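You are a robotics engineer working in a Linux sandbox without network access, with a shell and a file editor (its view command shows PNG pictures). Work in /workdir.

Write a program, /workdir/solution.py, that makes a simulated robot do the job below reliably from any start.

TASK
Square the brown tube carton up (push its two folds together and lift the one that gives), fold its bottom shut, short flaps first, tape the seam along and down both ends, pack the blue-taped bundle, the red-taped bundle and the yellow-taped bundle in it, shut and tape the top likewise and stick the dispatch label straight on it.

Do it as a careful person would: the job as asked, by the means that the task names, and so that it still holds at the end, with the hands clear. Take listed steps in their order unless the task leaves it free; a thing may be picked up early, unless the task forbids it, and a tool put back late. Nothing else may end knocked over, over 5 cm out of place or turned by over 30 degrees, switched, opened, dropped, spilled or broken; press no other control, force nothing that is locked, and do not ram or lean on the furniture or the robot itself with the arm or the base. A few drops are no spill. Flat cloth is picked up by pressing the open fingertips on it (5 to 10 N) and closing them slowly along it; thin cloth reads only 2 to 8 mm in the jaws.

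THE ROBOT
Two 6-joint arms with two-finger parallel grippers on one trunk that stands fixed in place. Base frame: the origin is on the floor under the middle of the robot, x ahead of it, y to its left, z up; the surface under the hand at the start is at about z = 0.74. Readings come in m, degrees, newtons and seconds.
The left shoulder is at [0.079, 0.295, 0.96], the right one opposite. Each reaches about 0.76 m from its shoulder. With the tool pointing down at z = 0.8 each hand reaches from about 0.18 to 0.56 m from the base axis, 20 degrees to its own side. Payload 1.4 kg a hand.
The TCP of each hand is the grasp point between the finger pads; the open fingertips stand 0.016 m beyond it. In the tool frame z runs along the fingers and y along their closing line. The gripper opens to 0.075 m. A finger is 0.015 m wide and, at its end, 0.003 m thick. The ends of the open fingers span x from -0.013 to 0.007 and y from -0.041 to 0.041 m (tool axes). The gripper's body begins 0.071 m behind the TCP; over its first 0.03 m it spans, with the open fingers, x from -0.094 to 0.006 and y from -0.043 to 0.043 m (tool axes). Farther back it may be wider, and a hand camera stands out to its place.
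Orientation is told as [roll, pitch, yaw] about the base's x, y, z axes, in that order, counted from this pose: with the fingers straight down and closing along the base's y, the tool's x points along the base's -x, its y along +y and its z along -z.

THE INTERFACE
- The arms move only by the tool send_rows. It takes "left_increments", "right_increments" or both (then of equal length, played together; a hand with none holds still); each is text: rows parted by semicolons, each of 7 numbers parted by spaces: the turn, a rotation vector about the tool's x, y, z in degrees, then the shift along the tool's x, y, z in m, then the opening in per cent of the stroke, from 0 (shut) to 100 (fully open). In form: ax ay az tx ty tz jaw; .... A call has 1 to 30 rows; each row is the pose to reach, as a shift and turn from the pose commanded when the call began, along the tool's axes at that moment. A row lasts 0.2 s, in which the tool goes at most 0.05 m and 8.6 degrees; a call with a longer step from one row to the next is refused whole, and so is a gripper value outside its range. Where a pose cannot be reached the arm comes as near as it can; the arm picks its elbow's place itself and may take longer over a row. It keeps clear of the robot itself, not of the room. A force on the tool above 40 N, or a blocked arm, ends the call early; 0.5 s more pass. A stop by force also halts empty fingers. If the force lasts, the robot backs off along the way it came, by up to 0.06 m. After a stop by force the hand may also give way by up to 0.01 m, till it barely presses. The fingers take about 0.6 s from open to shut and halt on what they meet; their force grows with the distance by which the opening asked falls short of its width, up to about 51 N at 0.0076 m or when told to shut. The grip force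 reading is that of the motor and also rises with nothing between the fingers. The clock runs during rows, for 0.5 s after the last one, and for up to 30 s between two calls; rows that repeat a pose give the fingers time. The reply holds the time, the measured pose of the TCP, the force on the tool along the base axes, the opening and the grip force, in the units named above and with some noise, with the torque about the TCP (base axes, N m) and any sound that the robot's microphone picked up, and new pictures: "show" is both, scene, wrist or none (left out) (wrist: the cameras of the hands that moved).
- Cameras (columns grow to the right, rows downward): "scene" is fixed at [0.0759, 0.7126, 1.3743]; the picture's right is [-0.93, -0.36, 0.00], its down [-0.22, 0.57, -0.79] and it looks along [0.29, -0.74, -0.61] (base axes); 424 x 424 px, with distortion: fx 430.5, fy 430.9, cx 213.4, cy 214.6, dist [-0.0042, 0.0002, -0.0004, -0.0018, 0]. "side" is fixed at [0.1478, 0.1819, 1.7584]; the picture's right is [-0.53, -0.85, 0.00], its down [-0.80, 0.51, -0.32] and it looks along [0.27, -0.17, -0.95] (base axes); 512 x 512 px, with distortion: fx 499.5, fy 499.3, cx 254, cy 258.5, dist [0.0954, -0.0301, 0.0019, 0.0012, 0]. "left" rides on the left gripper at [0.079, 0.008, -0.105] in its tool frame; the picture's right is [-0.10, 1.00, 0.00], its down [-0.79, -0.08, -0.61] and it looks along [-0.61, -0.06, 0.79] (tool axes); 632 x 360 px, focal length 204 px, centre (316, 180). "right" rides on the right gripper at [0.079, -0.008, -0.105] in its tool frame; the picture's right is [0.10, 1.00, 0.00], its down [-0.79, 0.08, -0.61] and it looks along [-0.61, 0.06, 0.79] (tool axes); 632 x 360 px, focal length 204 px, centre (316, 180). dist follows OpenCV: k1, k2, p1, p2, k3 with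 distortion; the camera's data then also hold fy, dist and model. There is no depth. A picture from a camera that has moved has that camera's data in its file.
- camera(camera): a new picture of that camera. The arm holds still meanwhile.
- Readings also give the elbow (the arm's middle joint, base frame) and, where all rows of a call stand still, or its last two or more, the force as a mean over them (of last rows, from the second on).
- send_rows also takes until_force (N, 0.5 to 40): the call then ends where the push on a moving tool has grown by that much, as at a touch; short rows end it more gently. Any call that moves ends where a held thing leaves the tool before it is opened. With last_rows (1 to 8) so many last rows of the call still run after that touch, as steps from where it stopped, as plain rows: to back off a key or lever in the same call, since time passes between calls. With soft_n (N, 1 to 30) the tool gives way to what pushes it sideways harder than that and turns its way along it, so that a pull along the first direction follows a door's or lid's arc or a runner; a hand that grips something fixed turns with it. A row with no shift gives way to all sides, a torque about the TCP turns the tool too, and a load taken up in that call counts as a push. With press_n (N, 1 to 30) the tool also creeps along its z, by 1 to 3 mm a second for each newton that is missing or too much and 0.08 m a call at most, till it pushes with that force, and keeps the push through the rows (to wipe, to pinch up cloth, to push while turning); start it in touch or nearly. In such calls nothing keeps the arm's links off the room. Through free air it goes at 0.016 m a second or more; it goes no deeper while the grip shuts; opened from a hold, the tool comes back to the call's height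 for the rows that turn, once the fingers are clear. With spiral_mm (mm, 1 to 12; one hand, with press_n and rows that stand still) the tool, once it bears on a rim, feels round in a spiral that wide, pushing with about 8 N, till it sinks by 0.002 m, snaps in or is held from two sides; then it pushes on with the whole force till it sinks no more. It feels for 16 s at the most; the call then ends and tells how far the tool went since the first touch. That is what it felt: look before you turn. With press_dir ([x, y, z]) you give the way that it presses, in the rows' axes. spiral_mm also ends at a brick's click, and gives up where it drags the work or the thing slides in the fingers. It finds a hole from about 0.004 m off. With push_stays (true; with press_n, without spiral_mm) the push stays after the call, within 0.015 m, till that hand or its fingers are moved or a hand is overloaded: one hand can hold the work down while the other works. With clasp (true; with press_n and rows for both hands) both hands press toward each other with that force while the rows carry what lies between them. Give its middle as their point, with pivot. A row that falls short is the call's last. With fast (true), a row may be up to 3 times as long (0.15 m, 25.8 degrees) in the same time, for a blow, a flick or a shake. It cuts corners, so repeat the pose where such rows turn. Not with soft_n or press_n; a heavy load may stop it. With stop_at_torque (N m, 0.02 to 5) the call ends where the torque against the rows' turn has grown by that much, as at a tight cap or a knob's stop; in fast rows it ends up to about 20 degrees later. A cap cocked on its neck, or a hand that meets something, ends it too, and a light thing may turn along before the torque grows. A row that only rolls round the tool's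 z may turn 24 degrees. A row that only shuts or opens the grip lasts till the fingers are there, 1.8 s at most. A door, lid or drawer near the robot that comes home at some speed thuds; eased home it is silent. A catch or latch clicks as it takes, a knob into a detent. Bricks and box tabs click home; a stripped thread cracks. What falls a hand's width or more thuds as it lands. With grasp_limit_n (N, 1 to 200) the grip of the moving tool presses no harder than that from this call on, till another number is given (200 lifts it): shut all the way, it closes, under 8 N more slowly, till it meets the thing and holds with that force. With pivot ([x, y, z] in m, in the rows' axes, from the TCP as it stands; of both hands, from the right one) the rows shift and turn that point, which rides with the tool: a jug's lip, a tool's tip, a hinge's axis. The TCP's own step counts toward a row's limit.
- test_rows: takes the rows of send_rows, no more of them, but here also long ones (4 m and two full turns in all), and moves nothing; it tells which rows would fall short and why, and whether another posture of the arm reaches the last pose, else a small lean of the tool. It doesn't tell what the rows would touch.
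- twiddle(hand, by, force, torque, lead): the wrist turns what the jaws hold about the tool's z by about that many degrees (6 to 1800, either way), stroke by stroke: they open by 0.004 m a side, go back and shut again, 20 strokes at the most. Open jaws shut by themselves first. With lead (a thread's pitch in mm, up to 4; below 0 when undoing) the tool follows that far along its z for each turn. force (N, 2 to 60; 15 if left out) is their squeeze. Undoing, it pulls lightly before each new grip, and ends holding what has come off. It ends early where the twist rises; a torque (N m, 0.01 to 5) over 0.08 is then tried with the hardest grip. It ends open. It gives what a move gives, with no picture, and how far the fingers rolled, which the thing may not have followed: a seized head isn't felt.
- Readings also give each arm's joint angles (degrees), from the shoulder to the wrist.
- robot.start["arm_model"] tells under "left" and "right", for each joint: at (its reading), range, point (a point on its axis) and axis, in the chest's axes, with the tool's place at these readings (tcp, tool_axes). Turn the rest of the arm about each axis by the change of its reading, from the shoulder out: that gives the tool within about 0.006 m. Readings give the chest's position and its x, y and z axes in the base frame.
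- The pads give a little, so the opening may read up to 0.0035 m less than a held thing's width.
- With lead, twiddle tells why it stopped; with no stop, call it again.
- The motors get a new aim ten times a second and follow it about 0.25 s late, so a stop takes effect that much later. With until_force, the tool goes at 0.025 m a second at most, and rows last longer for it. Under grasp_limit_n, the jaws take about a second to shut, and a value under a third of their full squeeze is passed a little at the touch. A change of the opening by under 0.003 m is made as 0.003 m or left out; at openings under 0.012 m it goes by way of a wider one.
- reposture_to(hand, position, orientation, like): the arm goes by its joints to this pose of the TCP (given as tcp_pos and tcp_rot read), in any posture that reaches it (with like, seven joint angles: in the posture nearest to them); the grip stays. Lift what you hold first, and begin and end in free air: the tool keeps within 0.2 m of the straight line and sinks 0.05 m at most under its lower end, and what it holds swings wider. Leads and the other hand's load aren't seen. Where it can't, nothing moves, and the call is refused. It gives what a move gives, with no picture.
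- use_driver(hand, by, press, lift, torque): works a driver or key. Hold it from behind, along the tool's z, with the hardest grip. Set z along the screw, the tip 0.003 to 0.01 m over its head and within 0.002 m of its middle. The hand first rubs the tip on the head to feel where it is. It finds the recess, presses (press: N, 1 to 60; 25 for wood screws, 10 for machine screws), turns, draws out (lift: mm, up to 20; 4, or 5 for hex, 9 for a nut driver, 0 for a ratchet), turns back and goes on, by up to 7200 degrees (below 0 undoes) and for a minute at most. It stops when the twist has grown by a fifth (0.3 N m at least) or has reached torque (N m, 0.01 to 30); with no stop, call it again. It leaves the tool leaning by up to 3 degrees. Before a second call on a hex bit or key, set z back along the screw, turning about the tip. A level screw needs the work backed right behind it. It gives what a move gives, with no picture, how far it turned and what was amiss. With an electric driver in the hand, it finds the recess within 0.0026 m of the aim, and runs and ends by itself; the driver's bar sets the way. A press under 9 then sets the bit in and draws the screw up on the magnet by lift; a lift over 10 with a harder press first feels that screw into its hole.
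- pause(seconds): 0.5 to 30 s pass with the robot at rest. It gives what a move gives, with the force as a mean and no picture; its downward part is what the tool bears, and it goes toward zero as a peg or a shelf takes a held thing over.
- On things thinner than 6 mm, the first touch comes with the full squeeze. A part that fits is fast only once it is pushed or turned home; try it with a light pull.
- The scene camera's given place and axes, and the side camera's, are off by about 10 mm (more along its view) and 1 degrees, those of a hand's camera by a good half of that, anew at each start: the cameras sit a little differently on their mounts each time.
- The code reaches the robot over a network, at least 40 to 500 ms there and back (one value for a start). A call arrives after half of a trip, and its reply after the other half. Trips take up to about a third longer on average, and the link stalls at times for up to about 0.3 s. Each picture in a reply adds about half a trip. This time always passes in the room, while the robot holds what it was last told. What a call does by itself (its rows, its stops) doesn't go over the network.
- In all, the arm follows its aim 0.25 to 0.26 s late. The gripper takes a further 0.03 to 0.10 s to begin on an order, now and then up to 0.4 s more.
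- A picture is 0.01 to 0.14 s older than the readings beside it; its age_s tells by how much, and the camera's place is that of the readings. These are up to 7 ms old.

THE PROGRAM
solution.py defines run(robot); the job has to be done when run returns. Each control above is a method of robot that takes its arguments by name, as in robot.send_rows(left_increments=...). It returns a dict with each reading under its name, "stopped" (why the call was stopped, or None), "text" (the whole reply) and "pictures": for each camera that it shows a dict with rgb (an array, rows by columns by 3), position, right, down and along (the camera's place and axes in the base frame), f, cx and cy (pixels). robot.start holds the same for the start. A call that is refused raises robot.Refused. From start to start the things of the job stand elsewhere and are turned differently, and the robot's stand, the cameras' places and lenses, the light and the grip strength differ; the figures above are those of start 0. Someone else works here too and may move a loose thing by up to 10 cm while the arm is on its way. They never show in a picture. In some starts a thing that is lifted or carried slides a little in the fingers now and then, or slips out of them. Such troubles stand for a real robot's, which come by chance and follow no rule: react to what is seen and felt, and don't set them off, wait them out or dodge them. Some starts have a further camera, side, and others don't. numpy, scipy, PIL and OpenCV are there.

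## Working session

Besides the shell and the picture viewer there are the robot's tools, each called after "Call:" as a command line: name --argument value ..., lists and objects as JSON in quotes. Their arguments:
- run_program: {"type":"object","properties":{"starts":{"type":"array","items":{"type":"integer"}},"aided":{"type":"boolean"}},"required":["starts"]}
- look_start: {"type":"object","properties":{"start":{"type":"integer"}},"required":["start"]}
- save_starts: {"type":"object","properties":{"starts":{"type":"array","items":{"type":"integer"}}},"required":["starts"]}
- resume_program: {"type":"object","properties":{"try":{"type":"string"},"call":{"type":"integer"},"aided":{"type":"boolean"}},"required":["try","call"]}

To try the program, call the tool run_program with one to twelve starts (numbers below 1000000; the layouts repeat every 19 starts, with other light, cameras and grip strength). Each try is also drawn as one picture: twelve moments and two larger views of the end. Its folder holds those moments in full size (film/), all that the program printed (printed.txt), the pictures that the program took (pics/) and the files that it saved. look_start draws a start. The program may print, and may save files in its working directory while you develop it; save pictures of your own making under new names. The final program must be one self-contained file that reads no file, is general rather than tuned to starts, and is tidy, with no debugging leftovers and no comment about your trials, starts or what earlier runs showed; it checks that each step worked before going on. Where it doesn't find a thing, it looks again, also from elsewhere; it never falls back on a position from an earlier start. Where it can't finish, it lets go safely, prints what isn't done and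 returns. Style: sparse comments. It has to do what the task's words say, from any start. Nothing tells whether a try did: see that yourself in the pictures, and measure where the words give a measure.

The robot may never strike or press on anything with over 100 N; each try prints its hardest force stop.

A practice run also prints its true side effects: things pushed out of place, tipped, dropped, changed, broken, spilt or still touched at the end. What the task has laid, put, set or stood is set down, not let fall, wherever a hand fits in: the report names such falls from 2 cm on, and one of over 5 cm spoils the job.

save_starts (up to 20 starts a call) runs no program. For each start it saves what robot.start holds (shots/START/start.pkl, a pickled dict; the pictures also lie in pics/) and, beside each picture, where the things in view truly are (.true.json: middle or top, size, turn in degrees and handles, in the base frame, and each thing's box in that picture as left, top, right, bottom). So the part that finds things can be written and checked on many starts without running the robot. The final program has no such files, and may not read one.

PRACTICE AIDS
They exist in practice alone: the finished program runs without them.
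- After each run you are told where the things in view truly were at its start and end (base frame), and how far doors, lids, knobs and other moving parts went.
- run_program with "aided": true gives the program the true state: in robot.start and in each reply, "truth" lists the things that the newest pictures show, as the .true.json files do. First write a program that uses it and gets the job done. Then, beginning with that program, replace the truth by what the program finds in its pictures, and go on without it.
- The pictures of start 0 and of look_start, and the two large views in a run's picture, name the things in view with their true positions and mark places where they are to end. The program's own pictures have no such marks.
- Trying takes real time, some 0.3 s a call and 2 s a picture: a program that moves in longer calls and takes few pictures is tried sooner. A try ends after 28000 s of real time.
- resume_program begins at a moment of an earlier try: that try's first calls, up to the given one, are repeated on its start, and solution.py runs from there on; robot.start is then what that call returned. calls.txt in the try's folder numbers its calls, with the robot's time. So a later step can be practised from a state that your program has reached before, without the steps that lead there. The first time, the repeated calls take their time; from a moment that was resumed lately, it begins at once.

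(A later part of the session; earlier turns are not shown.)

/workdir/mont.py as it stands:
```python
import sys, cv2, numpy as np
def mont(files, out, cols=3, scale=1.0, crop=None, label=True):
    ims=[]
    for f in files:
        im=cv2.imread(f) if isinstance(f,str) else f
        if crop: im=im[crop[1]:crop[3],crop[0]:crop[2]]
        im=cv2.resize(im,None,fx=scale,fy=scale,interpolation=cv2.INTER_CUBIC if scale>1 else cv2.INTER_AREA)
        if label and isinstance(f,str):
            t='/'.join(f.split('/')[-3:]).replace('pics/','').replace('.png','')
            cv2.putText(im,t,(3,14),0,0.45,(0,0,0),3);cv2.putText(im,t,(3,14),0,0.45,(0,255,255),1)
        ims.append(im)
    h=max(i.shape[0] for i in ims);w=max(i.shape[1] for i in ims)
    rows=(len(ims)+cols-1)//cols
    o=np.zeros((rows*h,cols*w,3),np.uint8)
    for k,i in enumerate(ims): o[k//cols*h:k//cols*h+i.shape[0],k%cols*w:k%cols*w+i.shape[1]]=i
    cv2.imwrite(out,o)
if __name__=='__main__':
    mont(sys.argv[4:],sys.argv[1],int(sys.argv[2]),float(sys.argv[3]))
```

```bash
cd /workdir && ./rg 123_start11 318 392 170 | head -20; ./rg 123_start13 836 857 170 | head -18; ./rg 123_start9 520 541 150 | head -20; ls runs/123_start11/pics | sort -n | awk -F_ '{print $1}' | uniq | wc -l; grep -c . runs/123_start11/calls.txt; sed -n '332,345p' runs/123_start11/calls.txt | cut -c1-150
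```

```text
 318 inspect True C(0.455 -0.015 143.9) c91 f[83 49 86 50] share [0.88] n 651 true(0.406 -0.091 0.871 -36.0)
 318 taped False 
 318 plan hauling -7 [lean=74.4 along=0.0884] 0.2s
 318 plan hauling -7 [lean=13.2 along=0.0828] 0.2s
 318 plan hauling -7 [lean=75 along=0.0892] 0.2s
 318 plan hauling -236 [lean=89.1 along=0.03] 0.2s
 318 plan taping 7 [lean=0.229 astride_at=0.0619 astride_swing=-0.254 astride_lean=43 aside_at=0.0105 aside_swing=39.9 aside_lean=59.8] 1.2s
 318 plan flattening 36 [along=0.0118 left_swing=27.9 right_swing=18.1 left_lean=50.7 right_lean=49.4] 0.3s
 318 TAPE t=546
 318 plan taping 7 [lean=0.229 astride_at=0.0619 astride_swing=-0.254 astride_lean=43 aside_at=0.0105 aside_swing=39.9 aside_lean=59.8] 1.1s
 318 plan wielding -178 [lean=0.229] 0.0s
 318 spot (0.596 -0.174 66.1) 5 6.7s
 318 TURN_GUN (0.596 -0.174 66.1) t=546
 318 plan turning 6 [along=-0.0877 lean=50] 0.2s
 320 R[405 -64 989.2] f[-0.5 -0.9 0.9] w52.1 
 328 check tape gun False (0.741 -0.089 50.7) true(0.737 -0.110 0.769 50.0)
 328 plan turning 6 [along=-0.0904 lean=50] 0.2s
 332 check tape gun True (0.741 -0.089 50.7) true(0.737 -0.110 0.769 50.0)
 333 R[706 -162 764.6] f[0.9 0.6 -1.1] w52.1 
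 334 R[705 -159 754.1] f[0.6 0.5 -0.7] w52.1 
 838 locate None C(0.379 -0.184 125.6) c90 f[90 89 90 94] share [0.87, 0.54, 0.62, 0.65, 0.68, 0.71, 0.87] n 660 true(0.310 -0.233 0.792 124.0)
 838 taped False 
 838 plan hauling -46 [lean=95 along=0.03] 0.2s
 838 plan hauling -112 [lean=68.6 along=0.03] 0.2s
 838 plan hauling -10 [lean=47.3 along=0.1] 0.2s
 838 plan hauling -191 [lean=73.3 along=0.0721] 0.2s
 838 plan taping 18 [lean=-5.47 astride_at=0.0611 astride_swing=-1.95 astride_lean=45.6 aside_at=0.00371 aside_swing=36.8 aside_lean=52.8] 1.0s
 838 plan flattening 42 [along=0.0064 left_swing=33.5 right_swing=16 left_lean=52.4 right_lean=52] 0.3s
 838 TAPE t=1524
 838 plan taping 18 [lean=-5.47 astride_at=0.0611 astride_swing=-1.95 astride_lean=45.6 aside_at=0.00371 aside_swing=36.8 aside_lean=52.8] 1.0s
 838 plan wielding 7 [lean=-5.47] 0.0s
 838 spot (0.308 -0.516 65.4) 29 5.2s
 838 TURN_GUN (0.308 -0.516 65.4) t=1524
 838 plan turning 29 [along=-0.06 lean=-9.83] 0.1s
 843 check tape gun True (0.321 -0.577 68.4) true(0.311 -0.579 0.769 67.0)
 844 R[315 -643 766.0] f[0.3 -2. -4.7] w52.8 
 845 R[315 -648 763.6] f[0.7 -2.7 -7.7] w52.8 
 846 R[315 -648 763.6] f[0.8 -2.5 -7.4] w52.8 
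 520 inspect True C(0.397 0.100 86.3) c91 f[2 2 0 5] share [0.77] n 362 true(0.321 0.108 0.792 86.0)
 521 L[387 -52 928.7] f[0.4 -1.4 -0.8] w0.0 
 522 L[386 -0 914.4] f[3.3 6.6 -17.9] w0.0 b(363 138 765 -5) car(327 147 792 85) lt2 r(464 131 765 -5) y(411 137 765 -5)
 523 L[386 -37 957.7] f[-0.2 0.2 -0.2] w0.0 lt-1
 526 inspect False C(0.397 0.100 86.3) c91 f[2 2 52 5] share [0.23] n 83 true(0.327 0.147 0.792 85.0)
 532 locate None C(0.403 0.137 84.1) c90 f[3 3 3 7] share [0.82, 0.82, 0.88, 0.82, 0.71, 0.6, 0.49, 0.5] n 362 true(0.327 0.147 0.792 85.0)
 532 taped False 
 532 plan hauling 20 [lean=47.1 along=0.0825] 0.2s
 532 plan hauling 20 [lean=74 along=0.088] 0.2s
 532 plan hauling 20 [lean=43.1 along=0.0813] 0.2s
 532 plan hauling 20 [lean=74 along=0.088] 0.2s
 532 plan creasing 31 [swing=2.41 lean=72 along=-0.000967] 0.1s
 532 CREASE 2 t=1004
 532 plan creasing 31 [swing=2.41 lean=72 along=-0.000967] 0.1s
 537 inspect True C(0.404 0.137 85.1) c90 f[3 2 0 5] share [0.78] n 342 true(0.327 0.147 0.792 85.0)
 538 L[391 -14 929.0] f[0.6 -1.6 -0.4] w0.0 
 539 L[390 32 915.0] f[2.5 10.2 -16.7] w0.0 b(368 171 765 -7) car(333 181 792 83) lt2 r(469 162 765 -6) y(416 169 765 -6)
 540 L[391 0 957.9] f[0.1 -0.4 -0.4] w0.0 b(369 174 765 -7) car(333 184 792 83) lt-1 r(469 166 765 -6) y(417 173 765 -6)
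1335
2239
332 579.1 s camera
333 580.8 s send_rows
334 581.9 s send_rows
335 583.4 s send_rows
336 587.7 s send_rows
337 588.9 s send_rows
338 590.0 s send_rows
339 591.1 s send_rows
340 592.2 s send_rows
341 593.7 s send_rows
342 593.9 s camera
343 594.2 s camera
344 594.6 s camera
345 599.3 s send_rows
```

```bash
cd /workdir && cat > pc.py <<'E'
"""pc.py RUN CALL0 CALL1: picture files of these calls"""
import sys,glob,os
run=sys.argv[1]; calls=[int(l.split()[0]) for l in open('runs/%s/calls.txt'%run) if l.split()[-1]=='camera']
files=sorted((f for f in glob.glob('runs/%s/pics/*.png'%run) if int(os.path.basename(f).split('_')[0])>0),key=lambda f:int(os.path.basename(f).split('_')[0]))
print(' '.join(f for c,f in zip(calls,files) if int(sys.argv[2])<=c<=int(sys.argv[3])))
E
python3 pc.py 123_start11 342 356; ./rg 123_start11 335 350 170; python3 mont.py v/m.png 3 0.8 $(python3 pc.py 123_start11 342 354 | cut -d' ' -f1-9)
```

```text
runs/123_start11/pics/366_right.png runs/123_start11/pics/367_scene.png runs/123_start11/pics/368_side.png runs/123_start11/pics/370_right.png runs/123_start11/pics/371_scene.png runs/123_start11/pics/372_side.png runs/123_start11/pics/374_left.png runs/123_start11/pics/375_scene.png runs/123_start11/pics/376_side.png runs/123_start11/pics/378_right.png runs/123_start11/pics/379_scene.png runs/123_start11/pics/380_side.png
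 335 R[705 -159 752.4] f[-0.1 0.1 -0.1] w21.7 
 336 R[582 -251 755.2] f[-1.3 -0.9 1.5] w21.7 gun(590 -186 769 64)
 337 R[581 -249 754.3] f[-0.8 -0.5 1.1] w21.7 
 338 R[581 -251 755.0] f[-1.6 -1.2 2.6] w21.7 
 339 R[581 -251 753.8] f[-0. 0.2 0.3] w21.7 
 340 R[581 -251 754.0] f[0. 0.1 0.1] w52.7 
 341 R[581 -251 815.8] f[0.1 -0. 0.2] w52.7 
```

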